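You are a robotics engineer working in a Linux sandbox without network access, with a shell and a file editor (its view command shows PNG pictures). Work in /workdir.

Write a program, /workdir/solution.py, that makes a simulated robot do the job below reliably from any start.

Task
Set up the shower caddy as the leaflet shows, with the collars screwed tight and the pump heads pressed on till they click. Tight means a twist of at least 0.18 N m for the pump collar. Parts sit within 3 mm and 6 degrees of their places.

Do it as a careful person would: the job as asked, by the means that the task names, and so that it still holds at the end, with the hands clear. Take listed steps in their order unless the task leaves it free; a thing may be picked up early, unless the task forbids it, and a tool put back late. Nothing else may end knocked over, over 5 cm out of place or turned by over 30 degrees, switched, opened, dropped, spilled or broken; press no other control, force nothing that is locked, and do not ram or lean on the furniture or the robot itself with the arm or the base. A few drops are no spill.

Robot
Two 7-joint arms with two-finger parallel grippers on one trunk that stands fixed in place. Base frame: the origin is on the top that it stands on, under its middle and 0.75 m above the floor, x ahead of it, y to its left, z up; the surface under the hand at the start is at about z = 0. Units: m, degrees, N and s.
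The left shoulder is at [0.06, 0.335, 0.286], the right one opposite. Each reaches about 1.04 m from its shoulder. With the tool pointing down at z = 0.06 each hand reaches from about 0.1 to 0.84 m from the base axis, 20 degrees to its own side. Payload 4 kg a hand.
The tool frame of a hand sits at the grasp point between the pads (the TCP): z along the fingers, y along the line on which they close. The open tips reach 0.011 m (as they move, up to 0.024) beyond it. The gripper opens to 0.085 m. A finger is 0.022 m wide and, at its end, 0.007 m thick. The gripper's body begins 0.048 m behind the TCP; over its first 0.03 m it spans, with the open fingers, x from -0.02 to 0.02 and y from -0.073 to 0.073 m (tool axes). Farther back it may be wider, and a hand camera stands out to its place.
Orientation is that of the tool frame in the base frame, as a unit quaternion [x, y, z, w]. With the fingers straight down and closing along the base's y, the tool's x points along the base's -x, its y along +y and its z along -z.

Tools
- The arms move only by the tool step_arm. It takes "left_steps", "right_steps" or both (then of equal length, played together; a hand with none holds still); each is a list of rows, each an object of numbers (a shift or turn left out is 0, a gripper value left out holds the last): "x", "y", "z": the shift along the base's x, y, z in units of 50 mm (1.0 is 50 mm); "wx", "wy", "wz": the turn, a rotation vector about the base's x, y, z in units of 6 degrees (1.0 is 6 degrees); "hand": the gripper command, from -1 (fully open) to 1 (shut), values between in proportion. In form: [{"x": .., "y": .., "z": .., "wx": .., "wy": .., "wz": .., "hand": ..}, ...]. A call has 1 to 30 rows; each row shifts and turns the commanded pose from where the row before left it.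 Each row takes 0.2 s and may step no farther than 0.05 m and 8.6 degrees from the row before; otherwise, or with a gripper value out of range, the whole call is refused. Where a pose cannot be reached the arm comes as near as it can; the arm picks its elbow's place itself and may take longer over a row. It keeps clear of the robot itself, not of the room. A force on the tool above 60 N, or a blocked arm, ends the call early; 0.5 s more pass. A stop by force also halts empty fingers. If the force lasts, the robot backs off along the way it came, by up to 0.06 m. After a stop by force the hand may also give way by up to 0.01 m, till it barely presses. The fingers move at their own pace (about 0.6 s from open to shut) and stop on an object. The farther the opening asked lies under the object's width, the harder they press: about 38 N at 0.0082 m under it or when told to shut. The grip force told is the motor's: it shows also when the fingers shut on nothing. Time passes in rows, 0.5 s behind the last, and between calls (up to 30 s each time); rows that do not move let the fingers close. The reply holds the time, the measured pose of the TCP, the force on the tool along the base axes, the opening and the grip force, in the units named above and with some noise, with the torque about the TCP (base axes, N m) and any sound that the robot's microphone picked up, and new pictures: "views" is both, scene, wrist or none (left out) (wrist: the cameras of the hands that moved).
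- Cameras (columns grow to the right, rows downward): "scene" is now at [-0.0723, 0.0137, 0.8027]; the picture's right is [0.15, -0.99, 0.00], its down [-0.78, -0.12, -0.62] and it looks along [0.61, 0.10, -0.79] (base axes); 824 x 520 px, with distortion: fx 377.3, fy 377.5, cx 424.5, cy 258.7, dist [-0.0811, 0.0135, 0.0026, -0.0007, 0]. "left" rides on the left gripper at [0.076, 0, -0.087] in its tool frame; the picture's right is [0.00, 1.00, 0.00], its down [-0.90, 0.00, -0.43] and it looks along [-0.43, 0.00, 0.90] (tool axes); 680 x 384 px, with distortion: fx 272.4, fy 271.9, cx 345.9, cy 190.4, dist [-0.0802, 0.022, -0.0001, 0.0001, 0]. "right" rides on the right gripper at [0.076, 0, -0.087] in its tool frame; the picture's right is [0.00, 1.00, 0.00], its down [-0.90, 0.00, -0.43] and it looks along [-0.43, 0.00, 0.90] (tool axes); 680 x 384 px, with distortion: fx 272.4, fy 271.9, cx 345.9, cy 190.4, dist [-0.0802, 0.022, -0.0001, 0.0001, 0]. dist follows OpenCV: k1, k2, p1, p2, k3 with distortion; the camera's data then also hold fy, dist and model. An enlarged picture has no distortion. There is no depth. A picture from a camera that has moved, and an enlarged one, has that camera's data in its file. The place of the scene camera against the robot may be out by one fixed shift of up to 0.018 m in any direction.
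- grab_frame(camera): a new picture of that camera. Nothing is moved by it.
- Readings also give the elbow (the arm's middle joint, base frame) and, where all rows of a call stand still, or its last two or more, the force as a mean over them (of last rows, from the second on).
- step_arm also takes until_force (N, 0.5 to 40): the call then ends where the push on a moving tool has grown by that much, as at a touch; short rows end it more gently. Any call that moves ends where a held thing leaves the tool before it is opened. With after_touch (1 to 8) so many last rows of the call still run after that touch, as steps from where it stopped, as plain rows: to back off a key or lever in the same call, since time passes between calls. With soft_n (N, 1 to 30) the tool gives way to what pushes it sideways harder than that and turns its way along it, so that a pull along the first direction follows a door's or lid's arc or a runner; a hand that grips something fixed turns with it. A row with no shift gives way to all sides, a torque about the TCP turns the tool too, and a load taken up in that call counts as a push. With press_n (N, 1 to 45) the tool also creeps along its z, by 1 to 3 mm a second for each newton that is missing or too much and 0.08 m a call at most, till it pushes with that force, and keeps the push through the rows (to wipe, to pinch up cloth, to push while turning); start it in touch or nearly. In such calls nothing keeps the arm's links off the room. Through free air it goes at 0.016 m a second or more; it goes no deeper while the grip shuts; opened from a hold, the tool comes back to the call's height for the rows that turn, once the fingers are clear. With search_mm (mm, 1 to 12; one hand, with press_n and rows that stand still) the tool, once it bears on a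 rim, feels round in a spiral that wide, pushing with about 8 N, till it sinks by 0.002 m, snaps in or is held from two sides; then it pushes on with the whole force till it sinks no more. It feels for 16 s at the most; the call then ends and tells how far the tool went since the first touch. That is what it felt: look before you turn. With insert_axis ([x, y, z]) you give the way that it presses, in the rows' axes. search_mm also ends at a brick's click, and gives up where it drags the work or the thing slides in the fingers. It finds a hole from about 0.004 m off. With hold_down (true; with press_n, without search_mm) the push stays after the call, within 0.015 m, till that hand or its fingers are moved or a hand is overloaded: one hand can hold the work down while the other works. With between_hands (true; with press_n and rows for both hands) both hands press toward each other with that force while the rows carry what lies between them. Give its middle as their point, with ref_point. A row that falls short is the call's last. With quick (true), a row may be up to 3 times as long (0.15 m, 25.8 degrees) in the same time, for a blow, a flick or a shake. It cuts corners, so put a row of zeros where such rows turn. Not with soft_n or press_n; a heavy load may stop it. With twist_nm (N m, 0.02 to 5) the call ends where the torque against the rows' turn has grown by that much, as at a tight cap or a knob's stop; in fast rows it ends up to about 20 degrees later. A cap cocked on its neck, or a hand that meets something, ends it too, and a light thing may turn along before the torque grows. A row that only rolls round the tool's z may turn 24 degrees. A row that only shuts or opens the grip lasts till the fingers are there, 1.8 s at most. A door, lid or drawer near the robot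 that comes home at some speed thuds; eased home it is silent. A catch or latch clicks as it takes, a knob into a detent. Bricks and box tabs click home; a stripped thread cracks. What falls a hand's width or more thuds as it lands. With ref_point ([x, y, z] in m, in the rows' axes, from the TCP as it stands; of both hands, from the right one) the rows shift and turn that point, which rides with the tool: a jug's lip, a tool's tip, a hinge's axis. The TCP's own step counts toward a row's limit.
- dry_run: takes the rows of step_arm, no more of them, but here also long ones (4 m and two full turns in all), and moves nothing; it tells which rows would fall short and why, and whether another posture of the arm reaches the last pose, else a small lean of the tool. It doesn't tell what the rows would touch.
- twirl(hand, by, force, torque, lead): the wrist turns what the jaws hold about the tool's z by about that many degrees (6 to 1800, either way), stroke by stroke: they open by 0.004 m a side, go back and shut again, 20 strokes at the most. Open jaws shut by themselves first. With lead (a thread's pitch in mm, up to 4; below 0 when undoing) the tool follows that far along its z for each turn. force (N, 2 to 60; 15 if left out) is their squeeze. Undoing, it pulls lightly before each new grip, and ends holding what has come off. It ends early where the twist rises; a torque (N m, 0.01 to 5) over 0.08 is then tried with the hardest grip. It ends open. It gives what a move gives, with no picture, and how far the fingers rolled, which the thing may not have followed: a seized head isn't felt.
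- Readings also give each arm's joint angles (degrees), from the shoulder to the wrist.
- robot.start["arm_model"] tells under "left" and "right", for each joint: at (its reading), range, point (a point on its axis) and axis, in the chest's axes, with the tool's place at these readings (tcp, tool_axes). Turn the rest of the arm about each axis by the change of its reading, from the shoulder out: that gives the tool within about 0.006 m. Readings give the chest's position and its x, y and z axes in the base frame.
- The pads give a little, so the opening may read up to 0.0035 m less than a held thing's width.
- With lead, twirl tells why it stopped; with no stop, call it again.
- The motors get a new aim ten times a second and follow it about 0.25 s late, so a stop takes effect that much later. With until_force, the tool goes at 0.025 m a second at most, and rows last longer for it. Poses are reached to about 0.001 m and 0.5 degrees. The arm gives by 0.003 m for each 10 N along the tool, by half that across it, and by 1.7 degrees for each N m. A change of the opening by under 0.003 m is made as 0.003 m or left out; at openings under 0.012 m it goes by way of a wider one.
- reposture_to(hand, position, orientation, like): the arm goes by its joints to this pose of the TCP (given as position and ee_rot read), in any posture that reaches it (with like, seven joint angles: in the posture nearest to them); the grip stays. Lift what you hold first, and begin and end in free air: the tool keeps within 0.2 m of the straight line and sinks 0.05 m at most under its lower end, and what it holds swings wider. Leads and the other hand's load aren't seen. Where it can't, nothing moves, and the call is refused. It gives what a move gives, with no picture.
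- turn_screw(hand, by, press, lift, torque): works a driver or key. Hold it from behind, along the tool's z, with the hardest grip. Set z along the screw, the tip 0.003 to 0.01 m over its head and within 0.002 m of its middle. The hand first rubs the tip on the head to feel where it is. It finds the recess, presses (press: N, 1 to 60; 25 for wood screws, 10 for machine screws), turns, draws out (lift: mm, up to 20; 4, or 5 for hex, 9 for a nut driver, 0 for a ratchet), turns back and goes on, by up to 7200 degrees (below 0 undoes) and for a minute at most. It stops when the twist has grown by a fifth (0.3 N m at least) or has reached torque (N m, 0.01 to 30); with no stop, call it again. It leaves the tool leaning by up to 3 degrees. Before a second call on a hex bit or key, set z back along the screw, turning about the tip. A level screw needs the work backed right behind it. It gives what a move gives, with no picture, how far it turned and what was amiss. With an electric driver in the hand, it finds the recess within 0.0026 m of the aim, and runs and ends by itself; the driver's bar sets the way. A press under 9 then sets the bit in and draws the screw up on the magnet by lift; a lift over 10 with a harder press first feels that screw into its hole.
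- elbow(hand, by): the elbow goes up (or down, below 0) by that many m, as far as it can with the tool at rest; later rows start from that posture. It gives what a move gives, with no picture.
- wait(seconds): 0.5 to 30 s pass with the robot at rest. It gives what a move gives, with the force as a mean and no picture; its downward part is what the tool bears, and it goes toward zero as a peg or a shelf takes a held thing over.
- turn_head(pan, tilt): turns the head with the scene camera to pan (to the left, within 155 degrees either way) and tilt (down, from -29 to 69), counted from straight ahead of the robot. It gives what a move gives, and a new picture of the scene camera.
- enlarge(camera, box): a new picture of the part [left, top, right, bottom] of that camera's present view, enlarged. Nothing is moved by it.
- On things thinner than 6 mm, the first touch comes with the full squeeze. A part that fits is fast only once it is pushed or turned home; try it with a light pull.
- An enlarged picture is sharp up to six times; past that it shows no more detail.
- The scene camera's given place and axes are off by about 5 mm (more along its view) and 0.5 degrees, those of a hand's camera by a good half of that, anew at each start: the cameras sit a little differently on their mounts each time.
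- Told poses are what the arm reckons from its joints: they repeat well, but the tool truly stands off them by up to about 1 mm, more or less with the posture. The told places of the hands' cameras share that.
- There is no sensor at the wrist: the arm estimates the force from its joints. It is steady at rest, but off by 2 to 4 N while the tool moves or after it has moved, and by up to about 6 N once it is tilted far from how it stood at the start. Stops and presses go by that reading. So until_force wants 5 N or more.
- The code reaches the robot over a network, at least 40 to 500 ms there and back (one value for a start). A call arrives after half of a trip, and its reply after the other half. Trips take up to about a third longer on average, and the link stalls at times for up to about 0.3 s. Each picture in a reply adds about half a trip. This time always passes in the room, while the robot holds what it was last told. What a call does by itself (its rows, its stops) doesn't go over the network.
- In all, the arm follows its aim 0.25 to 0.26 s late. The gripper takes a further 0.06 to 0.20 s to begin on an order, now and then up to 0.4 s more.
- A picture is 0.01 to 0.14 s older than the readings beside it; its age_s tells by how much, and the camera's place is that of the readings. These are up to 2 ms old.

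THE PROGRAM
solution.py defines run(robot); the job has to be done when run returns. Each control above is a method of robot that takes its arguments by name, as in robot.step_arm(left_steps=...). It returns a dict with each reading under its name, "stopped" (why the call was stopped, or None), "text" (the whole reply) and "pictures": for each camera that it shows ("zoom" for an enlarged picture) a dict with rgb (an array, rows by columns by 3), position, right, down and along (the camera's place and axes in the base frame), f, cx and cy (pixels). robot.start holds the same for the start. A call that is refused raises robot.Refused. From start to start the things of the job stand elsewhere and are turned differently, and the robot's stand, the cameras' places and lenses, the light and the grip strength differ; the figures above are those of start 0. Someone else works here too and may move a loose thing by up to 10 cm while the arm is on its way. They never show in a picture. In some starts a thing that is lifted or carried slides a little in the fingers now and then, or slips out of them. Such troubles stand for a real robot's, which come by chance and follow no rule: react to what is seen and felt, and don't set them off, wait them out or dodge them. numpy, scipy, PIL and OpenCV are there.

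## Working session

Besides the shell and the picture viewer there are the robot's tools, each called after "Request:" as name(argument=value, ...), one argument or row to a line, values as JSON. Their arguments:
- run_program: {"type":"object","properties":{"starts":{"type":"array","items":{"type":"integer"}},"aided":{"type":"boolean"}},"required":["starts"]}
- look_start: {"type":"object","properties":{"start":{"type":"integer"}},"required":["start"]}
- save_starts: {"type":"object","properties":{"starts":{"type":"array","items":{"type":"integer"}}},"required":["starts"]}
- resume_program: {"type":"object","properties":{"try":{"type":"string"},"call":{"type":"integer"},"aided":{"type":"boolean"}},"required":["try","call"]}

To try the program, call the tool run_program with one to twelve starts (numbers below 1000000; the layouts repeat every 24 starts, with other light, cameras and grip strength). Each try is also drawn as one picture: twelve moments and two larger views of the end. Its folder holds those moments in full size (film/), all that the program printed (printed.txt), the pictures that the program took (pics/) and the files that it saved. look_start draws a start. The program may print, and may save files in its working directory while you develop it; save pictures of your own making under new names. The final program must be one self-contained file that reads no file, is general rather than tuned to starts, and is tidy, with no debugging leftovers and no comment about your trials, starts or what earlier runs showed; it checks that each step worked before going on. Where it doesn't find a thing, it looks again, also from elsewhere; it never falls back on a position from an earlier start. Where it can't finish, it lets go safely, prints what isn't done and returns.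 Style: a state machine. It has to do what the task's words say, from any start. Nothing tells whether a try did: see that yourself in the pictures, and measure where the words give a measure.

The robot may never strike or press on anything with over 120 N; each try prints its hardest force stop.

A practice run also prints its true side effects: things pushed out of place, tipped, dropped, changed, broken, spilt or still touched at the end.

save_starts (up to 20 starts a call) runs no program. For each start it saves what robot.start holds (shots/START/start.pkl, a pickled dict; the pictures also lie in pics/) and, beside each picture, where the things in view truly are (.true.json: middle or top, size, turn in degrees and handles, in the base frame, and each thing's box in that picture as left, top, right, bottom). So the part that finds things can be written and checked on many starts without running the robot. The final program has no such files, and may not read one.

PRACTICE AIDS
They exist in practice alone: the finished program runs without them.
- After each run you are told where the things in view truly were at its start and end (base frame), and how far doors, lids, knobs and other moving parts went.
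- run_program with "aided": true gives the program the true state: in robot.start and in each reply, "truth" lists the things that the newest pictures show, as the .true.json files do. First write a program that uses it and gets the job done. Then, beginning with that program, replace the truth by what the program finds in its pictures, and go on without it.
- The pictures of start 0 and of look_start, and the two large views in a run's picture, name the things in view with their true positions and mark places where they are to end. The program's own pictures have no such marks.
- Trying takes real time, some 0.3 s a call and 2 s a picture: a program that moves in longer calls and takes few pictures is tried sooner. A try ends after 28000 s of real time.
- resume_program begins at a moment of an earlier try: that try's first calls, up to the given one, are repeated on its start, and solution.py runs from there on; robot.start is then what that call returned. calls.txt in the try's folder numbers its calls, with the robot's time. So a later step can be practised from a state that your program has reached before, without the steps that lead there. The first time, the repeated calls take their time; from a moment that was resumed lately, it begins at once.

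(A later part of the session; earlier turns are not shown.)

```bash
cd /workdir && cat src/f_planning.py
```

```text
# ------------------------------------------------------------------ planning

LEANS = (0, 7, 13, 17, 21, 25, 33, 42, 51, 60, 70, 80, 90, 100, 110, 120, 130, 140, 152, 166, 180)
TIGHTEST = 0.6  # the least share of the room that each part of the hand should have
SHUT = 0.003  # the opening at which the fingertips serve as one


def yawed(count):
    return frame(rotation=turn(Z, np.arange(count) * 360 / count))


def backed(tools, by):
    return shifted(tools, -np.asarray(by)[..., None] * tools[..., :3, 2])


def raised(tools, by):
    return shifted(tools, np.asarray(by)[..., None] * Z)


@dataclass
class Grip:
    """One way to hold a part."""
    tool: np.ndarray  # in the part's frame
    width: float
    cost: float
    depth: float = 0.0  # how far the fingers reach past the part's nearest point


def grips(point, width, yaws, reach, spots, cost=0.0, axes=np.eye(3)):
    """Grips about a point (mm), leaning up to reach degrees; spots: (across, from the tip, cost) on the pad."""
    leans = sorted({wrapped(sign * lean) for lean in LEANS for sign in (-1, 1) if lean <= reach})
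    return [Grip(frame(np.array(point) * MM, axes @ turn(Z, yaw) @ DOWN @ turn(Y, lean))
                 @ at(across, 0, inset - tip_reach(width * MM) / MM), width * MM, cost + extra + min(abs(lean), 90) / 60)
            for yaw, lean, (across, inset, extra) in itertools.product(yaws, leans, spots)]


@dataclass
class Kind:
    """How one kind of part is handled."""
    name: str
    shape: Shape
    symmetries: np.ndarray
    grips: list  # those with which it may be put in its place
    pickups: list  # further ones, to take it as it lies and hand it over
    lift: float = 0.035  # straight up, to get it out of any holder

    def __post_init__(self):
        self.grips, self.pickups = self.fitting(self.grips), self.fitting(self.pickups)

    def fitting(self, candidates):
        """The grips in which only the pads touch the part."""
        body, kept = self.shape.hollow or self.shape.solids, []
        for grip in candidates:
            points, needs = hand_points(round(grip.width + MM, 3))
            near = points[:, 2] > -0.11
            if (body.distances(apply(grip.tool, points[near])).min(0) > 0.6 * needs[near] - 0.7 * MM).all():
                kept.append(self.measured(grip))
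        return kept

    def measured(self, grip):
        cloud = apply(inverse(grip.tool), self.shape.cloud)
        grip.depth = tip_reach(grip.width) - cloud[np.abs(cloud[:, 0]) < 0.016, 2].min(initial=tip_reach(grip.width))
        return grip

    def sits(self, pose, seat):
        """Whether a part at this pose is in that seat, with room left for the error of the measurement."""
        axes = [2] if len(self.symmetries) > 4 else [0, 2]
        angles = angle_between((seat @ self.symmetries)[:, :3, axes].swapaxes(1, 2), pose[:3, axes].T)
        shift = norm(apply(pose, self.shape.middle) - apply(seat, self.shape.middle))
        return shift < 2.4 * MM and angles.max(1).min() < 4.5


def corners(inset, cost, across=5.5):
    return [(-across, inset, cost), (across, inset, cost)]


def make_kinds():
    """The kinds of parts by name; bottles and plates have one for each colour."""
    low = [(0, 7, 0), (0, 4.5, 0.4), (0, 2.5, 0.9)] + corners(4, 0.7)
    thin = [(0, 4, 0), (0, 2.5, 0.6)] + corners(3, 0.5) + corners(1, 1.2)
    deep = [(0, 14, 0), (0, 4, 0.8), (0, -8, 2)]
    on_end = turn(X, 90)  # makes the fingers close along the part's z

    def along(make, places):
        return [grip for place in places for grip in make(place)]

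    kinds = [
        Kind("tube", tube_shape(), yawed(24),
             grips((0, 0, 12), 14, [0], 140, [(0, 8, 0), (0, 5, 0.3)] + corners(5, 0.6)),
             grips((0, 0, -19), 16.3, [0], 140, [(0, 5, 0)] + corners(3, 0.4)), lift=0.115),
        Kind("collar", collar_shape(), yawed(24),
             grips((0, 0, 9.5), 33.6, [0], 180, low + corners(1, 1.5)),
             grips((0, 0, 9.2), 18.5, [0, 180], 0, [(0, 10, 0), (0, 0, 0.3), (0, -6, 0.6)], 1.5, on_end)),
        Kind("head", head_shape(), yawed(1),
             grips((0, 0, 17), 23.5, [0, 180], 100, [(0, 12, 0), (0, 7, 0.4), (0, 4, 1)])
             + grips((0, 0, 17), 23.5, [-25, 25, 155, 205], 42, [(0, 12, 0)], 0.5),
             grips((0, 0, 5), 19, [0, 180], 180, [(0, 4, 0)] + corners(3, 0.3))
             + grips((0, 0, 9.7), 19.4, [0, 180], 180, [(0, 6, 0), (0, 1, 0.4)], 0.5, on_end)
             + along(lambda roll: grips((19, 0, 15.8), 6, [0, 180], 51, corners(3, 0) + corners(1.5, 0.4), 1,
                                        turn(X, roll)), range(0, 360, 15))),
        Kind("dish", dish_shape(), yawed(2),
             along(lambda y: grips((0, y, 17), 58, [90], 60, low, abs(y) / 25), (-25, -12, 0, 12, 25))
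             + grips((0, 40.5, 16), 4, [0, 180], 51, low, 2.5),
             along(lambda y: grips((0, y, 6), 58, [90], 180, low[:2], 0.5), (-28, 0, 28))
             + grips((27, 0, 16), 4, [90, -90], 51, low[:2], 2)),
        Kind("grid", grid_shape(), yawed(2),
             along(lambda y: grips((0, y, 12.5), 57.7, [90], 60, thin, abs(y) / 25), (-25, -12, 0, 12, 25)),
             along(lambda y: grips((0, y, 10.5), 57.7, [90], 180, thin, 0.5), (-30, 0, 30))),
        Kind("soap", soap_shape(), np.concatenate([yawed(2), yawed(2) @ at(z=22) @ frame(rotation=DOWN)]),
             grips((0, 0, 11), 44, [90], 100, low) + grips((0, 0, 11), 70, [0], 100, low, 0.8),
             along(lambda y: grips((0, y, 11), 44, [90], 180, low[:1]), (-22, 22))
             + along(lambda y: grips((0, y, 11), 22, [0], 180, low[:1], 0.5, on_end), (-20, 0, 20))),
        Kind("brush", brush_shape(), yawed(2),
             grips((0, 0, 74), 32, [0], 140, [(0, 10, 0), (0, 5, 0.4), (0, 0, 1)])
             + grips((0, 0, 45), 32, [0], 140, [(0, 4, 1)]) + grips((0, 0, 83), 11, [90], 100, [(0, 5, 0)], 1.5),
             grips((0, 0, 18), 32, [0], 180, [(0, 4, 0)]) + grips((0, 0, 30), 21, [90], 180, [(0, 4, 0)], 2)),
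    ]
    for colour in ORDER:
        kinds.append(Kind(
            colour + " bottle", bottle_shape(colour), yawed(4),
            along(lambda z: grips((0, 0, z), 50, [0], 140, deep, abs(z - 76) / 45), (84, 76, 62, 45, 20))
            + grips((0, 0, 105), 25.2, [0, 22, 45, 68], 100, [(0, 7, 0)] + corners(6, 0), 2), []))
        kinds.append(Kind(
            colour + " plate", plate_shape(colour), yawed(2),
            along(lambda z: grips((0, 0, z), 50, [90], 140, [(0, 7, 0), (0, 3.5, 0.6), (0, 1, 2)] + corners(6, 0.4)
                                  + corners(4, 1, 7.5), abs(z - 25) / 7), (18, 25, 31)),
            grips((0, 0, 30), 3.7, [0], 60, [(0, 3, 0)], 0.5) + grips((0, 0, 8), 50, [90], 180, [(0, 4, 0), (0, 1, 1)])
            + grips((0, 0, 17), 34, [0, 180], 25, [(0, 1, 1)] + corners(0, 1.2), 0, on_end)))
    return {kind.name: kind for kind in kinds}


class Space:
    """Clearance checks of one arm against fixed solids and the table."""

    def __init__(self, arm, solids):
        self.arm, self.kinematics, self.solids = arm, arm.kinematics, solids

    def __add__(self, solids):
        return Space(self.arm, self.solids + solids)

    def gaps(self, tools, points):
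        """Distances from anything of points that ride with the tool, poses by points."""
        flat = apply(tools, points).reshape(-1, 3)
        gaps = flat[:, 2].copy()
        extents = np.einsum("nij,nj->ni", np.abs(self.solids.poses[:, :3, :3]), self.solids.halves) + 0.03
        lows, highs = self.solids.poses[:, :3, 3] - extents, self.solids.poses[:, :3, 3] + extents
        near = ((lows < flat.max(0)) & (highs > flat.min(0))).all(1)
        for group in (near & (highs[:, 2] < 0.09), near & (highs[:, 2] >= 0.09)):
            if group.any():
                close = ((flat > lows[group].min(0)) & (flat < highs[group].max(0))).all(1)
                gaps[close] = np.minimum(gaps[close], self.solids.only(group).distances(flat[close]).min(0))
        return gaps.reshape(len(tools), -1)

    def arm_gaps(self, tools, elbows=None):
        points = self.kinematics.link_points(tools, self.kinematics.elbows(tools) if elbows is None else elbows)
        flat = points.reshape(-1, 3)
        gaps = np.minimum(self.solids.distances(flat).min(0, initial=1), flat[:, 2])
        return gaps.reshape(len(tools), -1).min(1) - 0.055

    def room(self, tools, opening):
        """The least room over the poses, as a share of what is needed; the first is tried alone, to fail fast."""
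        points, needs = hand_points(round(opening, 3))
        room = (self.gaps(tools[:1], points) / needs).min()
        if room > TIGHTEST:
            room = min(room, (self.gaps(tools, points) / needs).min(), self.arm_gaps(tools[[0, -1]]).min() / 0.015)
        return room


def posture_cost(kinematics, tools):
    """Zero for easy poses, rising toward the joints' limits; inf beyond them."""
    joints, margin = kinematics.solve(tools)
    cost = np.exp(-np.maximum(margin, 0) / 8) + np.abs(joints[..., 6]) / 400 + 0.4 * np.exp(-(joints[..., 5] / 15) ** 2)
    return np.where(margin > 0, cost + np.maximum(angle_between(tools[..., :3, 2], -Z) - 20, 0) / 50, np.inf)


def crowding(room):
    return 2.5 * np.exp(1.8 * (TIGHTEST - room)) if room > TIGHTEST else np.inf


@dataclass(order=True)
class Station:
    """Where an arm takes or leaves a part."""
    cost: float
    arm: Arm = field(compare=False)
    grip: Grip = field(compare=False)
    tool: np.ndarray = field(compare=False)
    opening: float = field(compare=False)  # to come or go with
    back: float = field(compare=False)  # the straight way along the fingers without the part
    rise: float = field(compare=False)  # the straight way up or down with it

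    @property
    def clear(self):
        return backed(self.tool, self.back)

    @property
    def above(self):
        return raised(self.tool, self.rise)


@dataclass(order=True)
class Plan:
    """One arm's move of a part; after a hand-over, then is the other arm's."""
    cost: float
    part: Thing = field(compare=False)
    grasp: np.ndarray = field(compare=False)  # the tool in the part's frame
    take: Station = field(compare=False)
    leave: Station = field(compare=False)
    then: "Plan" = field(compare=False, default=None)

    @property
    def arm(self):
        return self.take.arm

    @property
    def goal(self):
        return self.leave.tool @ inverse(self.grasp)


class Stations:
    """All the tool poses for some grips on a part at some poses, checked for room when they are asked for."""

    def __init__(self, space, choices, poses, rise, margin):
        self.space, self.choices, self.rise = space, choices, rise
        self.tools = poses @ np.array([grip.tool for grip in choices])[:, None]
        self.backs = np.array([grip.depth + margin for grip in choices])
        self.bounds = sum(posture_cost(space.kinematics, tools) for tools in
                          (self.tools, backed(self.tools, self.backs[:, None]), raised(self.tools, rise))) / 3
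        self.bounds += np.array([[grip.cost / 2] for grip in choices])
        self.best = functools.lru_cache(maxsize=None)(self.cheapest)

    def checked(self, index, variant):
        """The station for one grip and pose with the best opening, or None if there is no room."""
        space, grip, tool, back = self.space, self.choices[index], self.tools[index, variant], self.backs[index]
        shut = space.room(raised(tool, np.linspace(0, self.rise, 4)), grip.width)
        best, least = None, np.inf
        for extra, cost in ((0.016, 0), (0.009, 0.4), (0.005, 1.3)) if shut > TIGHTEST else ():
            opening = round(min(grip.width + extra, OPEN), 3)
            room = min(shut, space.room(backed(tool, back * np.linspace(0, 1, 5) ** 1.5), opening))
            if cost + crowding(room) < least:
                best, least = opening, cost + crowding(room)
            if room > 0.9 * min(shut, 2):
                break
        if best is None:
            return None
        eye = (backed(tool, back / 2) @ space.arm.mount)[:3, 3]
        hidden = space.solids.hide(eye, dome(apply(tool, tip_reach(grip.width) * Z) + 0.005 * Z, 0.018)).mean()
        return Station(self.bounds[index, variant] + least + 1.5 * hidden, space.arm, grip, tool, best, back, self.rise)

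    def cheapest(self, index):
        best = None
        for variant in np.argsort(self.bounds[index]):
            if self.bounds[index, variant] >= (best.cost - 0.25 if best else np.inf):
                break
            best = min(filter(None, (best, self.checked(index, variant))), default=None)
        return best

    def each_grip(self):
        return sorted(filter(None, map(self.best, range(len(self.choices)))))

    def each_pose(self):
        return sorted(filter(None, (self.checked(*where) for where in np.argwhere(np.isfinite(self.bounds)))))


def transfers(part, takes, leaves, whim=0.0, extra=0.0):
    """Plans for one arm to move a part between two sets of stations, cheapest first; whim varies the order."""
    count = len(leaves.choices)
    extras = extra + whim * RANDOM.exponential(size=count)
    bounds = extras + takes.bounds[:count].min(1) + leaves.bounds.min(1)
    ready = []
    for index in np.argsort(bounds)[:np.isfinite(bounds).sum()]:
        while ready and ready[0].cost < bounds[index] + 0.4:
            yield heapq.heappop(ready)
        take = takes.best(index)
        leave = take and leaves.best(index)
        if leave:
            cost = extras[index] + take.cost + leave.cost
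            heapq.heappush(ready, Plan(cost, part, inverse(part.pose) @ take.tool, take, leave))
    yield from sorted(ready)


def in_air(arm, grip, tool):
    """A station with nothing under the part, as for a hand-over."""
    return Station(0, arm, grip, tool, round(min(grip.width + 0.012, OPEN), 3), grip.depth + 0.025, 0)


def mutual_room(first, second):
    """The room that each of two hands on one part has, coming or going past the other, less 2 mm for errors."""
    rooms = []
    for one, other in ((first, second), (second, first)):
        solids = hand_shape(round(other.grip.width, 3)).solids.moved(other.tool)
        for opening, by in ((one.grip.width, 0), (one.opening, 0), (one.opening, 0.015), (one.opening, one.back)):
            points, needs = hand_points(round(opening, 3))
            rooms.append(((solids.distances(apply(backed(one.tool, by), points)).min(0) - 2 * MM) / needs).min())
            if rooms[-1] < TIGHTEST:
                return 0
    return min(rooms)


def hand_overs(part, kind, takes, leaves, spaces, whim=0.0):
    """Plans in which one arm takes the part and the other puts it in its place."""
    symmetries = kind.symmetries[::max(len(kind.symmetries) // 8, 1)]
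    grasps = np.reshape([symmetries @ leave.grip.tool for leave in leaves], (-1, 4, 4))
    leaves = [leave for leave in leaves for _ in symmetries]
    probes = np.array([apply(grasp, hand_probes(leave.grip.width)) for grasp, leave in zip(grasps, leaves)])
    pairs = []
    for take in takes if leaves else ():
        grasp = inverse(part.pose) @ take.tool
        solids = hand_shape(round(take.grip.width, 3)).solids.moved(grasp)
        gaps = solids.distances(probes.reshape(-1, 3)).min(0).reshape(len(probes), -1).min(1)
        pairs += [(take.cost + leaves[i].cost + 3 * np.exp(-gaps[i] / 0.008) + whim * RANDOM.exponential(),
                   take, in_air(take.arm, take.grip, grasp), in_air(leaves[i].arm, leaves[i].grip, grasps[i]), leaves[i])
                  for i in np.argsort(-gaps)[:min((gaps > 0.005).sum(), 12)] if leaves[i].arm is not take.arm]
    for cost, take, give, receive, leave in sorted(pairs, key=lambda pair: pair[0])[:600]:
        if mutual_room(give, receive) > TIGHTEST:
            place = meeting_place(give, receive, spaces)
            if place is not None:
                then = Plan(cost, part, receive.tool, replace(receive, tool=place @ receive.tool), leave)
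                yield Plan(cost, part, give.tool, take, replace(give, tool=place @ give.tool), then)


def meeting_place(give, receive, spaces):
    """A pose of the part in the air at which both arms hold it with ease, or None."""
    places = frame(RANDOM.uniform((0.3, -0.2, 0.18), (0.65, 0.2, 0.34), (2000, 3)),
                   Rotation.random(2000, RANDOM).as_matrix())
    cost = 2 * places[:, 2, 3] + sum(posture_cost(hand.arm.kinematics, places @ tool) / 2
                                     for hand in (give, receive) for tool in (hand.tool, hand.clear))
    for place in places[np.argsort(cost)[:min(np.isfinite(cost).sum(), 25)]]:
        if all(spaces[one.arm].room(place @ np.array([one.tool, one.clear]), one.opening) > 2
               and Space(one.arm, other.arm.solids_at(place @ other.tool)).arm_gaps((place @ one.tool)[None]) > 0.04
               for one, other in ((give, receive), (receive, give))):
            return place
    return None


def resting_places(part, spot, table, around):
    """Poses in which a part could be put down on free table near a spot, the steadiest ways up first."""
    shape = part.shape
    grid = np.array(list(itertools.product(spaced(0.2, 0.8, 0.04), spaced(-0.6, 0.6, 0.04), [0.01])))
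    grid = grid[(table.inset(grid) > 0.1) & (around.distances(grid).min(0) > shape.radius + 0.03)]
    rests = frame(rotation=ON_ANY_FACE) @ frame(-shape.middle)
    heights = -apply(rests, shape.hull)[..., 2].min(1)
    for i, place in itertools.product(np.argsort(heights), grid[np.argsort(norm(grid - spot))[:12:3]]):
        yield frame(np.r_[place[:2], heights[i]]) @ yawed(12) @ rests[i]


def dense(start, end, extra_turns=0):
    """Close poses along a straight move."""
    length, angle = sweep(start, end, extra_turns, np.ones(1))[1]
    return sweep(start, end, extra_turns, np.linspace(0, 1, int(length / 0.014 + angle / 6) + 2))[0]


@dataclass
class Route:
    poses: np.ndarray  # one for each row
    joints: np.ndarray  # at its end


def plan_route(space, start, joints, goal, opening, load=np.zeros((0, 3)), tries=40):
    """A clear way between two poses, as low and direct as can be found; else None."""
    points, needs = hand_points(round(opening, 3), coarse=True)
    points, needs = np.vstack([points, load]), np.r_[needs, np.full(len(load), 2 * MM)]
    ends = np.array([start, goal])
    spare = np.minimum(np.minimum((space.gaps(ends, points) - needs).min(1), space.arm_gaps(ends)), 0.015)

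    def leg(first, joints, last):
        change = difference(first, last)
        if norm(change) < 1e-4:
            return Route(np.zeros((0, 4, 4)), joints)
        plumb = norm(np.delete(change, 2)) < 1e-4
        for extra_turns in (0, -np.sign(joints[6]) * space.kinematics.side):
            tools = dense(first, last, extra_turns)
            away = np.array([norm(apply(tools, points[::40]) - apply(end, points[::40])).mean(1) for end in ends])
            wanted = np.minimum((spare[:, None] - 2 * MM + 0.15 * away).min(0), 0 if plumb and not extra_turns else 0.015)
            if len(tools) > 80 or any(((space.gaps(tools[i:i + 8], points) - needs).min(1) < wanted[i:i + 8]).any()
                                      for i in range(0, len(tools), 8)):
                return None
            tracked = space.kinematics.track(joints, tools)
            if tracked:
                clear = (space.arm_gaps(tools, tracked[1]) > wanted).all()
                return Route(paced(first, last, extra_turns), tracked[0]) if clear else None
        return None

    def up_to(pose, height):
        return raised(pose, max(height - pose[2, 3], 0))

    def detours():
        yield []
        for height in np.arange(min(start[2, 3], goal[2, 3]) + 0.02, 0.46, 0.03):
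            yield [up_to(start, height), up_to(goal, height)]
        for _ in range(tries):
            vias = [up_to(backed(end, RANDOM.uniform(0, 0.1) * RANDOM.integers(2)), RANDOM.uniform(0.05, 0.4))
                    for end in ends]
            middle = (start[:3, 3] + goal[:3, 3]) / 2 + RANDOM.normal(size=3) * 0.1
            level = frame(middle, turn(Z, RANDOM.uniform(0, 360)) @ DOWN)
            yield vias[:1] + [up_to(level, RANDOM.uniform(0.15, 0.4))] * int(RANDOM.integers(2)) + vias[1:]

    for vias in detours():
        stops, legs = [start, *vias, goal], [Route(np.zeros((0, 4, 4)), joints)]
        for first, last in zip(stops, stops[1:]):
            legs.append(leg(first, legs[-1].joints, last))
            if legs[-1] is None:
                break
        else:
            return Route(np.concatenate([route.poses for route in legs]), legs[-1].joints)
    return None


def rehearse(plan, spaces, giver=Solids()):
    """Whether the arms get through the whole plan from where they are."""
    arm, take, leave, shape = plan.arm, plan.take, plan.leave, plan.part.shape
    space, joints = spaces[arm], arm.joints
    if not arm.load:
        crowded = space + giver + shape.solids.moved(take.tool @ inverse(plan.grasp))
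        way = plan_route(crowded, arm.tool, joints, take.clear, take.opening)
        lifted = way and arm.kinematics.track(
            way.joints, np.concatenate([dense(take.clear, take.tool), dense(take.tool, take.above)]))
        if not lifted:
            return False
        joints = lifted[0]
    way = plan_route(space, take.above, joints, leave.above, take.grip.width, apply(inverse(plan.grasp), shape.cloud))
    done = way and arm.kinematics.track(
        way.joints, np.concatenate([dense(leave.above, leave.tool), dense(leave.tool, leave.clear)]))
    return bool(done) and (not plan.then or rehearse(plan.then, spaces, arm.solids_at(leave.tool)))


def drags(part, kind, spaces, table):
    """Ways to slide a part that can't be taken to where it can, under the fingertips: arm, first and last pose."""
    cloud, middle = apply(part.pose, part.shape.cloud), part.middle
    close = cloud[norm((cloud - middle)[:, :2]) < 0.016]
    tip = np.r_[middle[:2], close[:, 2].max()]
    angles = np.array(list(itertools.product(range(0, 360, 20), (-50, -35, -20, 0, 20, 35, 50))), float)
    tools = backed(frame(tip, turn(Z, angles[:, 0]) @ DOWN @ turn(Y, angles[:, 1])), tip_reach(SHUT))
    tools = raised(tools, 0.011 * np.abs(np.sin(np.radians(angles[:, 1]))))
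    shifts = np.concatenate([length * yawed(16)[:, :3, 0] for length in (0.025, 0.045, 0.08)])
    order = norm((middle + shifts)[:, :2] - (0.45, 0)) + 0.8 * norm(shifts) + RANDOM.uniform(0, 0.01, len(shifts))
    for shift, space in itertools.product(shifts[np.argsort(order)], spaces.values()):
        gaps = space.gaps(frame(np.linspace(0, 1, 6)[:, None] * shift), cloud[cloud[:, 2] > cloud[:, 2].min() + 5 * MM])
        if gaps.min() < min(gaps[0].min() - MM, 3 * MM) or table.inset(middle + shift) < part.shape.radius:
            continue
        takes = Stations(space, kind.grips + kind.pickups, shifted(part.pose, shift) @ kind.symmetries, kind.lift, 0.018)
        if not any(takes.best(index) for index in np.argsort(takes.bounds.min(1))[:60]):
            continue
        cost = sum(posture_cost(space.kinematics, raised(ends, by))
                   for ends in (tools, shifted(tools, shift)) for by in (0, 0.025))
        for tool in tools[np.argsort(cost)[:min(np.isfinite(cost).sum(), 12)]]:
            if space.room(np.array([tool, shifted(tool, shift / 2), shifted(tool, shift)]), SHUT) > 1:
                yield space.arm, tool, shifted(tool, shift)


def viewpoints(arm, space, hiders, middle, probes, distance, slants, taken=(), variety=0.0):
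    """Tool poses for a look at some points, best first, with their costs. taken: camera poses of earlier looks."""
    angles = np.array(list(itertools.product(range(0, 360, 20), slants, range(0, 360, 60))), float)
    rotations = turn(Z, angles[:, 0]) @ turn(Y, 180 - angles[:, 1]) @ turn(Z, angles[:, 2])
    cameras = frame(middle - distance * rotations[..., 2], rotations @ turn(X, -8))
    tools = cameras @ inverse(arm.mount)
    cost = posture_cost(arm.kinematics, tools) + norm(tools[:, :3, 3] - arm.tool[:3, 3])
    cost += np.abs(arm.kinematics.solve(tools)[0][:, 6] - arm.joints[6]) / 200
    for pose in taken:
        cost += 4 * np.exp(-(angle_between(middle - cameras[:, :3, 3], middle - pose[:3, 3]) / 25) ** 2)
        cost += variety * np.exp(-(angle_between(cameras[:, :3, 0], pose[:3, 0]) / 70) ** 2)
    cost += np.repeat([8 * hiders.hide(eye, probes).mean() for eye in cameras[::6, :3, 3]], 6)
    points, needs = hand_points(arm.opening, coarse=True)
    for i in np.argsort(cost)[:np.isfinite(cost).sum()]:
        if min((space.gaps(tools[i, None], points) - needs).min(), space.arm_gaps(tools[i, None])[0]) > 0.012:
            yield cost[i], arm, tools[i]
```

```bash
cd /workdir && cat src/h_job.py; cat dev/hook.py
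```

```text
# -------------------------------------------------------------------- the job

POCKET_FLOOR = 8.0
THREAD = 9.2 * MM  # how far a collar sinks as it is screwed on
TWIST = 0.33  # N m: well over what counts as tight
TRIES = 12  # setbacks that one step may have


class State(enum.Enum):
    SURVEY = enum.auto()  # find everything and correct the cameras
    CHOOSE = enum.auto()  # turn to the leaflet's next step
    FIND = enum.auto()  # make sure of a part for it
    PLAN = enum.auto()  # pick arm, grip and way
    DRAG = enum.auto()  # slide a part that no hand can take
    APPROACH = enum.auto()  # go to the part and see that it is there
    GRASP = enum.auto()
    CARRY = enum.auto()
    OFFER = enum.auto()  # hold the part out for the other hand
    ALIGN = enum.auto()  # measure the part in the fingers against its seat
    LOWER = enum.auto()
    PRESS = enum.auto()  # a pump head, till it clicks
    RELEASE = enum.auto()
    CHECK = enum.auto()  # see that the part sits
    TIGHTEN = enum.auto()  # a collar
    SET_DOWN = enum.auto()  # put a badly held part on the table
    RECOVER = enum.auto()
    INSPECT = enum.auto()  # look over the whole caddy
    FINISH = enum.auto()
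    DONE = enum.auto()


@dataclass(eq=False)
class Step:
    """One line of the leaflet, for one part."""
    kind: Kind
    seat: np.ndarray  # in the caddy's frame
    entry: float  # from this far above the place where it is let go, the part goes straight down
    slack: float  # it has gone in once it is this near to that place
    guide: "Step" = None  # the earlier step whose part it has to meet
    drop: float = 0.0  # how far above its seat it is let go
    part: Thing = None  # once one sits there
    fast: bool = False  # screwed tight or clicked on
    done: bool = False
    tries: int = 0


def leaflet_steps():
    kinds = make_kinds()
    bottles = [Step(kinds[colour + " bottle"], at(x, ROW_Y, POCKET_FLOOR), 0.031, 0.010)
               for colour, x in zip(ORDER, BOTTLE_X)]
    tubes = [Step(kinds["tube"], bottle.seat @ at(z=111.4), 0.108, 0.008, bottle) for bottle in bottles]
    collars = [Step(kinds["collar"], bottle.seat @ at(z=97.5), 0.048, 0.004, bottle, THREAD) for bottle in bottles]
    heads = [Step(kinds["head"], bottle.seat @ at(z=136.5, yaw=-90), 0.019, 0.007, bottle) for bottle in bottles]
    plates = [Step(kinds[colour + " plate"], at(x, SLOT_Y, 18), 0.016, 0.004, drop=0.005)
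              for colour, x in zip(ORDER, BOTTLE_X)]
    dish = Step(kinds["dish"], at(DISH_X, 0, 22), 0.017, 0.004)
    grid = Step(kinds["grid"], dish.seat @ at(z=15), 0.016, 0.004, dish)
    soap = Step(kinds["soap"], grid.seat @ at(z=15), 0.012, 0.012)
    brush = Step(kinds["brush"], at(BRUSH_X, ROW_Y, POCKET_FLOOR), 0.031, 0.010)
    return bottles + tubes + collars + heads + plates + [dish, grid, soap, brush]


class Job:
    """The state machine. Each state is the method of its name, which returns the next state or raises a Setback."""

    def __init__(self, robot):
        self.rig, self.steps = Rig(robot), leaflet_steps()
        self.world = World(self.rig, [Thing(step.kind.name, step.kind.shape) for step in self.steps])
        self.step = self.steps[0]
        self.part = self.move = self.slide = None
        self.given = None  # the station at which a hand holds the part out
        self.target = None  # the pose at which the part is let go
        self.surveyed = self.inspected = self.given_up = False

    @property
    def holder(self):
        return next((arm for arm in self.rig.arms if arm.load), None)

    @property
    def loose_parts(self):
        return [part for part in self.world.parts if part.name == self.step.kind.name and part not in self.world.placed]

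    @property
    def seat(self):
        return self.world.caddy.pose @ self.step.seat

    def after(self, setback):
        """The state that follows a setback."""
        print(f"{self.step.kind.name}: {setback}")
        self.step.tries += 1
        if self.step.tries > TRIES + 3:
            return State.DONE
        self.given_up = self.step.tries > TRIES
        return State.RECOVER if self.surveyed else State.FINISH if self.given_up else State.SURVEY

    def survey(self):
        for arm in self.rig.arms:
            arm.straight(raised(arm.tool, 0.40 - arm.tool[2, 3]))
        for arm in self.rig.arms:
            arm.reposture(arm.home)
        self.world.survey_fixtures()
        self.world.survey_parts()
        self.surveyed = True
        return State.CHOOSE

    def choose(self):
        open_steps = [step for step in self.steps if not step.done]
        if not open_steps:
            return State.FINISH if self.inspected else State.INSPECT
        self.step = open_steps[0]
        return State.CHECK if self.step.part else State.FIND

    def find(self):
        world, step, loose = self.world, self.step, self.loose_parts
        if not any(part.sure for part in loose):
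            part = min(loose, key=lambda part: (part.pose is None, part.last is None))
            world.seek(part, [world.rack.middle, world.tray.middle] if part.last is None else [part.last])
        for part in loose:
            if part.sure and step.kind.name != "head" and step.kind.sits(part.pose, self.resting_pose()):
                step.part = part
                world.placed.append(part)
                return State.CHECK
        return State.PLAN

    def resting_pose(self):
        """Where the step's part should be now that it is let go."""
        return raised(self.seat, THREAD * (self.step.kind.name == "collar" and not self.step.fast))

    def held_station(self):
        """The station at which the holding arm now is."""
        arm = self.holder
        grip = self.step.kind.measured(Grip(inverse(arm.hold), arm.width, 0))
        return in_air(arm, grip, arm.tool)

    def moves_in_hand(self, poses, entry):
        """Plans that bring the held part to one of some poses."""
        take, part = self.held_station(), self.holder.load
        leaves = Stations(self.world.space(take.arm, part), [take.grip], poses, entry, 0.008)
        return [Plan(leave.cost, part, take.grip.tool, take, leave) for leave in leaves.each_pose()]

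    def plan(self):
        step, kind, arms, holder = self.step, self.step.kind, self.rig.arms, self.holder
        parts = [holder.load] if holder else [part for part in self.loose_parts if part.sure]
        goals, whim = raised(self.seat, step.drop) @ kind.symmetries, 0.3 * step.tries
        spaces = {part: {arm: self.world.space(arm, part) for arm in arms} for part in parts}
        takes, leaves = {}, {}
        for part, arm in itertools.product(parts, arms):
            space = spaces[part][arm]
            takes[part, arm] = Stations(space, kind.grips + kind.pickups, part.pose @ kind.symmetries, kind.lift, 0.018)
            leaves[part, arm] = Stations(space, kind.grips, goals, step.entry, 0.008)

        def direct():
            if holder:
                return self.moves_in_hand(goals, step.entry)
            return heapq.merge(*(transfers(part, takes[part, arm], leaves[part, arm], whim,
                                           0.3 * (arm.error(arm.home) < 0.02)) for part, arm in takes))

        def by_both_hands():
            for part in parts:
                first = [self.held_station()] if holder else [s for arm in arms for s in takes[part, arm].each_grip()]
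                last = [station for arm in arms for station in leaves[part, arm].each_grip()]
                yield from hand_overs(part, kind, first, last, spaces[part], whim)

        for move in itertools.chain(itertools.islice(direct(), 25), itertools.islice(by_both_hands(), 25)):
            if rehearse(move, spaces[move.part]):
                self.move, self.part = move, move.part
                return State.CARRY if holder else State.APPROACH
        if holder:
            return State.SET_DOWN
        for self.part in parts:
            self.slide = next(drags(self.part, kind, spaces[self.part], self.world.table), None)
            if self.slide:
                return State.DRAG
        for part in parts:
            part.sure = False
        raise Setback("there is no way to move it")

    def drag(self):
        (arm, first, last), part = self.slide, self.part
        self.step.tries += 1
        if not self.world.travel(arm, raised(first, 0.025), SHUT, tries=200):
            raise Setback("there is no way to it")
        part.sure, self.world.views = False, []
        if arm.feel(raised(first, -0.006), -Z):
            shift = (last - first)[:3, 3]
            arm.step(as_rows(arm.tool, paced(arm.tool, shifted(arm.tool, shift), stride=0.004)),
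                     press_n=10, insert_axis=[0, 0, -1])
            part.pose = shifted(part.pose, (arm.tool - first)[:3, 3] * (1, 1, 0))
        arm.straight(raised(arm.tool, 0.028), 0.015)
        return State.FIND

    def approach(self):
        move, part, world = self.move, self.part, self.world
        if not world.travel(move.arm, backed(part.pose @ move.grasp, move.take.back), move.take.opening, tries=200):
            raise Setback("there is no way to it")
        view = self.rig.shoot(move.arm, dome(part.middle, 1.2 * part.shape.radius + 0.01))
        world.views = [view]
        if self.holder:
            finding = world.sight(part, view, (1, 1, 1, 1, 1, 1))
            if finding.support > SURE:
                part.pose = finding.pose
            return State.GRASP
        finding = world.sight(part, view, (2, 2, 0.3, 0.5, 0.5, 3), axes=np.eye(3))
        if finding.support < 0.3 or finding.colour < 0.1:
            part.lose()
            raise Setback("it is not where it was")
        part.pose = finding.pose
        return State.GRASP

    def grasp(self):
        move, part, giver = self.move, self.part, self.holder
        arm, take, tool = move.arm, move.take, part.pose @ move.grasp
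        self.world.views = []
        met = arm.feel(tool, tool[:3, 2], force=8) and arm.error(tool) > 0.004
        if not met:
            arm.grip(0)
        if met or not -4.5 * MM < arm.width - take.grip.width < 2.5 * MM:
            arm.grip(take.opening)
            arm.straight(backed(tool, take.back), 0.015)
            part.sure = bool(giver)
            raise Setback("the fingers met something on the way" if met else "the fingers missed it")
        planned = inverse(move.grasp)  # the pads centre the part and square it; the rest stays as it was
        arm.load, arm.hold = part, nudged(planned, difference(inverse(arm.tool) @ part.pose, planned) * (1, 0, 1, 0, 1, 0))
        arm.held_width = arm.width
        if giver:
            self.let_go(giver, self.given)
            self.world.park(giver)
        else:
            arm.straight(raised(arm.tool, take.rise), 0.015)
        return State.CARRY

    def let_go(self, arm, station):
        arm.load = None
        arm.grip(station.opening)
        arm.straight(backed(arm.tool, station.back), 0.02)
        self.world.views = []

    def carry(self):
        move, arm = self.move, self.move.arm
        if not self.world.travel(arm, raised(move.goal @ inverse(arm.hold), move.leave.rise), tries=200):
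            raise Setback("there is no way to carry it")
        return State.OFFER if move.then else State.ALIGN

    def offer(self):
        arm, part = self.move.arm, self.part
        self.world.sight_load(arm, self.rig.shoot(arm, dome(part.middle, 1.2 * part.shape.radius + 0.01)))
        self.given, self.move = self.move.leave, self.move.then
        return State.APPROACH

    def align(self):
        arm, step, part, world = self.move.arm, self.step, self.part, self.world
        symmetry = inverse(raised(self.seat, step.drop)) @ self.move.goal
        for _ in range(3):
            view = self.rig.shoot(arm, np.vstack([apply(part.pose, part.shape.hull),
                                                  dome(apply(self.seat, part.shape.middle), part.shape.radius + 0.025)]))
            if world.sight_load(arm, view).support < 0.25:
                raise Setback("it does not show in the fingers as it should")
            caddy = world.sight(world.caddy, view, (1.5, 1.5, 0.5, 0.1, 0.1, 0.5))
            if caddy.support < 0.3 and caddy.seen > 0.03:
                world.relocate_caddy()
                raise Setback("the caddy is not where it was")
            world.move_caddy(levelled(caddy.pose, 0))
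            seat = self.seat
            if step.guide:
                guide = world.sight(step.guide.part, view, (1, 1, 0.3, 0.1, 0.1, 0.5))
                seat = shifted(seat, (guide.pose - step.guide.part.pose)[:3, 3] * (1, 1, 0))
            self.target = raised(seat, step.drop) @ symmetry
            tool = self.target @ inverse(arm.hold)
            if arm.error(raised(tool, step.entry)) < 4 * MM:
                break
            space = world.space(arm, part)
            if space.room(raised(tool, np.linspace(0, step.entry, 4)), arm.width) < 0.3:
                raise Setback("it has slid too far in the fingers")
            arm.straight(raised(tool, step.entry), 0.01)
        return State.LOWER

    @property
    def height(self):
        """How far the held part still is above the place where it is let go."""
        return (self.part.pose - self.target)[2, 3]

    def back_out(self, reason):
        arm = self.move.arm
        arm.straight(raised(arm.tool, self.step.entry - self.height), 0.015)
        raise Setback(reason)

    def lower(self):
        arm, step = self.move.arm, self.step
        tool = self.target @ inverse(arm.hold)
        arm.heard = ""
        if not arm.feel(raised(tool, step.entry - 0.005), -Z):
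            arm.feel(raised(tool, -0.003), -Z)
        if self.height > step.slack:
            arm.push_down(10, 1, search_mm=4)
        arm.check_load()
        if self.height > step.slack:
            self.back_out("it does not go in")
        return State.PRESS if step.kind.name == "head" else State.RELEASE

    def press(self):
        arm = self.move.arm
        for force in (30, 45):
            if "snap" not in arm.heard:
                arm.push_down(force, 2)
        arm.push_down(3, 1.2)
        arm.check_load()
        self.step.fast = "snap" in arm.heard
        if not self.step.fast and self.height > 1.5 * MM:
            self.back_out("it does not click")
        return State.RELEASE

    def release(self):
        self.step.part = self.part
        self.world.placed.append(self.part)
        self.part.pose = self.resting_pose()
        self.let_go(self.move.arm, self.move.leave)
        return State.CHECK

    def sits(self, step, pose, view):
        """Whether a step's part is at a pose; where the picture leaves doubt, it is examined from two more sides."""
        part, world = step.part, self.world
        part.pose = pose
        finding = world.sight(part, view, (1.5, 1.5, 1.5, 2, 2, 2))
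        if finding.support < 0.35 or not step.kind.sits(finding.pose, pose):
            world.examine(part)
            if not (part.sure and step.kind.sits(part.pose, pose)):
                world.placed.remove(part)
                part.last = apply(pose, part.shape.middle)
                step.part, step.fast, step.done = None, False, False
                return False
        part.pose, part.sure = pose, True
        return True

    def check(self):
        step, world, pose = self.step, self.world, self.resting_pose()
        middle, radius = apply(pose, step.kind.shape.middle), 1.2 * step.kind.shape.radius + 0.02
        arm = min(self.rig.arms, key=lambda arm: norm(arm.tool[:3, 3] - middle))
        if norm(arm.tool[:3, 3] - middle) < 0.15:
            world.views.append(self.rig.shoot(arm, dome(middle, radius)))
        else:
            world.look(middle, radius, 0.25, (10, 22, 33, 45), ignore=[step.part])
        if not self.sits(step, pose, world.views[-1]):
            raise Setback("it does not sit in its place")
        if step.kind.name == "collar" and not step.fast:
            return State.TIGHTEN
        step.done = True
        return State.CHOOSE

    def tighten(self):
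        step, world, opening = self.step, self.world, 0.05
        tools = backed(raised(self.seat, 0.0105) @ yawed(24) @ frame(rotation=DOWN), tip_reach(0.034))
        options = [(cost + abs(arm.kinematics.solve(tool)[0][6]) / 100 + (arm is not self.move.arm), i, arm, tool)
                   for arm in self.rig.arms for i, (tool, cost) in enumerate(zip(tools, posture_cost(arm.kinematics, tools)))]
        for _, _, arm, tool in sorted(options, key=lambda option: option[:2])[:8]:
            if world.travel(arm, raised(tool, 0.05), opening):
                break
        else:
            raise Setback("there is no way to get at it")
        world.views = []
        if not arm.feel(tool, -Z, force=8):
            for _ in range(3):
                text = arm.call("twirl", hand=arm.name, by=720, force=20, torque=TWIST, lead=3)["text"]
                step.fast = "rose to the torque" in text
                arm.grip(opening)
                if step.fast:
                    break
                arm.straight(frame(tool[:3, 3], arm.tool[:3, :3]))
        arm.straight(raised(arm.tool, 0.05), 0.015)
        if not step.fast:
            raise Setback("it does not get tight")
        return State.CHECK

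    def set_down(self):
        arm, part, world = self.holder, self.holder.load, self.world
        for poses in resting_places(part, part.middle, world.table, world.obstacles(part)):
            for move in self.moves_in_hand(poses, 0.02)[:3]:
                if world.travel(arm, move.leave.above):
                    arm.feel(raised(move.leave.tool, -0.005), -Z)
                    self.let_go(arm, move.leave)
                    part.sure, part.last = False, part.middle
                    return State.FINISH if self.given_up else State.FIND
        raise Setback("there is no place to put it down")

    def recover(self):
        for arm in self.rig.arms:
            if arm.load:
                arm.grip(0)
                if not arm.has_load:
                    arm.load.lose()
                    arm.load, self.world.views = None, []
        if self.holder:
            self.world.park(self.rig.other(self.holder))
            return State.SET_DOWN if self.given_up else State.PLAN
        return State.FINISH if self.given_up else State.CHOOSE

    def inspect(self):
        world, self.inspected = self.world, True
        world.views = []
        for _ in range(3):
            world.look(world.caddy.middle + 0.04 * Z, 0.19, 0.36, (22, 33, 45), ignore=[world.caddy, *world.placed])
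        for step in self.steps:
            part = step.part
            support, seen = edge_support(part.shape, part.pose, world.views, solids_of(world.others(part)), 1.0)
            step.done = support > 0.3 or seen < 0.3
        return State.CHOOSE

    def finish(self):
        for arm in sorted(self.rig.arms, key=lambda arm: arm.tool[2, 3]):
            self.world.park(arm)
        return State.DONE


def run(robot):
    job, state = Job(robot), State.SURVEY
    while state is not State.DONE:
        try:
            state = getattr(job, state.name.lower())()
        except (Setback, robot.Refused) as setback:
            state = job.after(setback)
    undone = [step.kind.name for step in job.steps if not step.done]
    print("not done: " + ", ".join(undone) if undone else "the caddy is set up")


# ---- development logging (not part of the final program)
import pickle as _pickle, time as _time, traceback as _tb
_LOG = open('log.txt', 'w'); _REC = []; _ST = dict(n=0, t=0, truth=None, t0=_time.time())
def _log(*a):
    print(f"[{_ST['n']} {_ST['t']:.0f}s]", *a, file=_LOG, flush=True)
def _p(p):
    return 'None' if p is None else f"{(p[:3,3]*1000).round(1).tolist()} y{heading(p[:3,0]):.1f} t{angle_between(p[:3,2],Z):.1f}"
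def _r(v, k=1): return np.round(v, k).tolist()
class _Spy:
    def __init__(s, robot): s._r = robot; s.start = robot.start; s.Refused = robot.Refused
    def __getattr__(s, name):
        f = getattr(s._r, name)
        def call(**k):
            try: r = f(**k)
            except s._r.Refused as e:
                _log('REFUSED', name, e); raise
            _ST['last'] = r; _ST['n'] += 1; _ST['t'] = r.get('t', _ST['t'])
            for pic in r.get('pictures', {}).values(): pic['n'] = _ST['n']
            if r.get('truth'): _ST['truth'] = r['truth']
            extra = [l for l in r['text'].split('\n') if l and not l.startswith(('t:', 'left_', 'right_', 'chest', 'head pan', 'truth', 'left joints allow', 'right joints allow'))] if name not in ('enlarge', 'grab_frame', 'turn_head') else []
            if r.get('stopped') or extra or name in ('elbow', 'reposture_to'):
                h = k.get('hand') or ('left' if 'left_steps' in k else 'right')
                _log('   ', name, h, {a: b for a, b in k.items() if not a.endswith('steps') and a not in ('hand', 'position', 'orientation', 'like')}, '|'.join(extra).replace('the force on the tool changed by as much as was asked; the commanded pose now lies on the row\'s line, as far along', 'FORCE')[:600], 'F', r.get(h + '_ft_force'), 'w', r.get(h + '_width'))
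            return r
        return call
_view_init = View.__init__
def _vi(s, picture, camera, robot=Solids()):
    _view_init(s, picture, camera, robot); s.n = picture.get('n', 0)
    if s.n: _REC.append(('view', s.n, {k: v for k, v in picture.items() if k != 'rgb'}, robot.poses, robot.halves, robot.rounds, camera.mount, camera.table, id(camera), _ST['truth']))
View.__init__ = _vi
def _wrap(cls, name, after):
    f = getattr(cls, name)
    def g(s, *a, **k):
        t = _time.time(); r = f(s, *a, **k); after(s, r, _time.time() - t, *a, **k); return r
    g.__name__ = name; setattr(cls, name, g)
def _truth(thing, pose=None):
    if not _ST['truth'] or thing.pose is None: return ''
    m = apply(thing.pose if pose is None else pose, thing.shape.middle)
    c = [t for t in _ST['truth'] if thing.name.split()[-1] in t['name'] and norm(np.array(t['centre']) - m) < 0.03]
    return f" TRUE{_r((np.array(c[0]['centre']) - m) * 1000)} t{c[0].get('tilt')}" if c else ''
def _world(w): return [(t.name, None if t.pose is None else t.pose.copy()) for t in w.fixtures + w.parts]
def _sight(w, f, dt, thing, view, *a, **k):
    if 'quiet' in _ST: return _ST['quiet'].append(f)
    d = difference(f.pose, thing.pose)
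    _log(f'  sight {thing.name} #{view.n} d{_r(d[:3]*1000)} r{_r(np.degrees(d[3:]))} p{f.support:.2f} c{f.colour:.2f} e{f.edge:.2f} s{f.seen:.2f}' + _truth(thing, f.pose))
    _REC.append(('sight', view.n, thing.name, thing.pose.copy(), f.pose, [(t.name, t.pose.copy()) for t in w.others(thing)], a, k))
_wrap(World, 'sight', _sight)
_wrap(World, 'note', lambda w, r, dt, part, f: _log(f'  note {part.name}', f and f'{_p(f.pose)} p{f.support:.2f} c{f.colour:.2f} s{f.score:.2f}' + _truth(part)))
_wrap(World, 'look', lambda w, r, dt, m, *a, **k: _log(f'  look {_r(m,2)} #{w.views and w.views[-1].n} eye {w.views and _r(w.views[-1].eye,2)} {dt:.0f}s'))
def _fix(w, r, dt):
    for t in w.fixtures: _log('  fixture', t.name, _p(t.pose), _truth(t))
    for c in [a.camera for a in w.rig.arms] + [w.rig.scene]: d = difference(c.mount, np.eye(4)); _log('  mount', _r(d[:3] * 1000), _r(np.degrees(d[3:]), 2))
_wrap(World, 'survey_fixtures', _fix); _wrap(World, 'survey_parts', _fix)
_wrap(Arm, 'feel', lambda a, r, dt, *x, **k: _log(f'  feel met={r} tool {_p(a.tool)} part {_p(a.load.pose) if a.load else ""} F{_r(a.force)}'))
_wrap(Arm, 'grip', lambda a, r, dt, o: _log(f'  grip {o} w={a.width}'))
_wrap(Arm, 'push_down', lambda a, r, dt, *x, **k: _log(f'  push {x} {k} tool {_p(a.tool)} part {_p(a.load.pose) if a.load else ""} F{_r(a.force)}'))
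_sl = World.sight_load
def _sight_load(w, arm, view):
    _ST['quiet'] = []; before = arm.hold.copy(); part = arm.load; p0 = part.pose.copy(); f = _sl(w, arm, view); q = _ST.pop('quiet')
    d = difference(arm.hold, before); lo = max(q[1:], key=lambda f: f.support) if q[1:] else q[0]; dl = difference(inverse(arm.tool) @ lo.pose, before)
    _log(f'  held {part.name} #{view.n} firm p{q[0].support:.2f} loose p{lo.support:.2f} {_r(dl[:3]*1000)} {_r(np.degrees(dl[3:]))} -> d{_r(d[:3]*1000)} r{_r(np.degrees(d[3:]))} s{f.seen:.2f}' + _truth(part, f.pose))
    _REC.append(('sight', view.n, part.name, p0, f.pose, [(t.name, t.pose.copy()) for t in w.others(part)], (), dict(tool=arm.tool.copy(), width=arm.width)))
    return f
World.sight_load = _sight_load
def _mv(p):
    return f'{p.arm.name} cost {p.cost:.1f} lean {angle_between(p.take.grip.tool[:3,2],-Z):.0f} w {p.take.grip.width*1000:.0f} open {p.take.opening}/{p.leave.opening}' + (' THEN ' + _mv(p.then) if p.then else '')
def _state(name):
    f = getattr(Job, name)
    def g(s):
        w = s.world; _ST['job'] = s
        _REC.append(('state', _ST['n'], name, _world(w), [(a.tool, a.joints, a.width) for a in s.rig.arms], w.table and w.table.sides, s.steps.index(s.step),
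                     dict(sure=[t.sure for t in w.parts], steps=[(t.part and w.parts.index(t.part), t.fast, t.done) for t in s.steps], mounts=[(c.mount.copy(), c.table) for c in [s.rig.scene] + [a.camera for a in s.rig.arms]],
                          loads=[(a.load and w.parts.index(a.load), a.hold, a.held_width) for a in s.rig.arms])))
        if name not in ('choose', 'find', 'plan', 'approach', 'grasp', 'carry', 'align', 'lower', 'release', 'check'): _log('STATE', name)
        t = _time.process_time()
        try: r = f(s)
        except Setback as e:
            _log('SETBACK', s.step.kind.name, 'in', name, ':', e); _pickle.dump(_REC, open('rec.pkl', 'wb')); raise
        if name == 'plan' and r in (State.APPROACH, State.CARRY):
            _log(f'== {s.step.kind.name} {_mv(s.move)} from {_p(s.part.pose)} cpu {_time.process_time()-t:.0f}s real {_time.time()-_ST["t0"]:.0f}s')
        return r
    g.__name__ = name; setattr(Job, name, g)
for _n in State:
    if _n is not State.DONE: _state(_n.name.lower())
_run = run
def run(robot):
    _REC.append(('start', {k: v for k, v in robot.start.items()}))
    try: _run(_Spy(robot))
    except BaseException:
        _log(_tb.format_exc()); print(_tb.format_exc()[-400:])
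    finally:
        _log('END real', round(_time.time() - _ST['t0']), 'cpu', round(_time.process_time()))
        _pickle.dump(_REC, open('rec.pkl', 'wb'))
```

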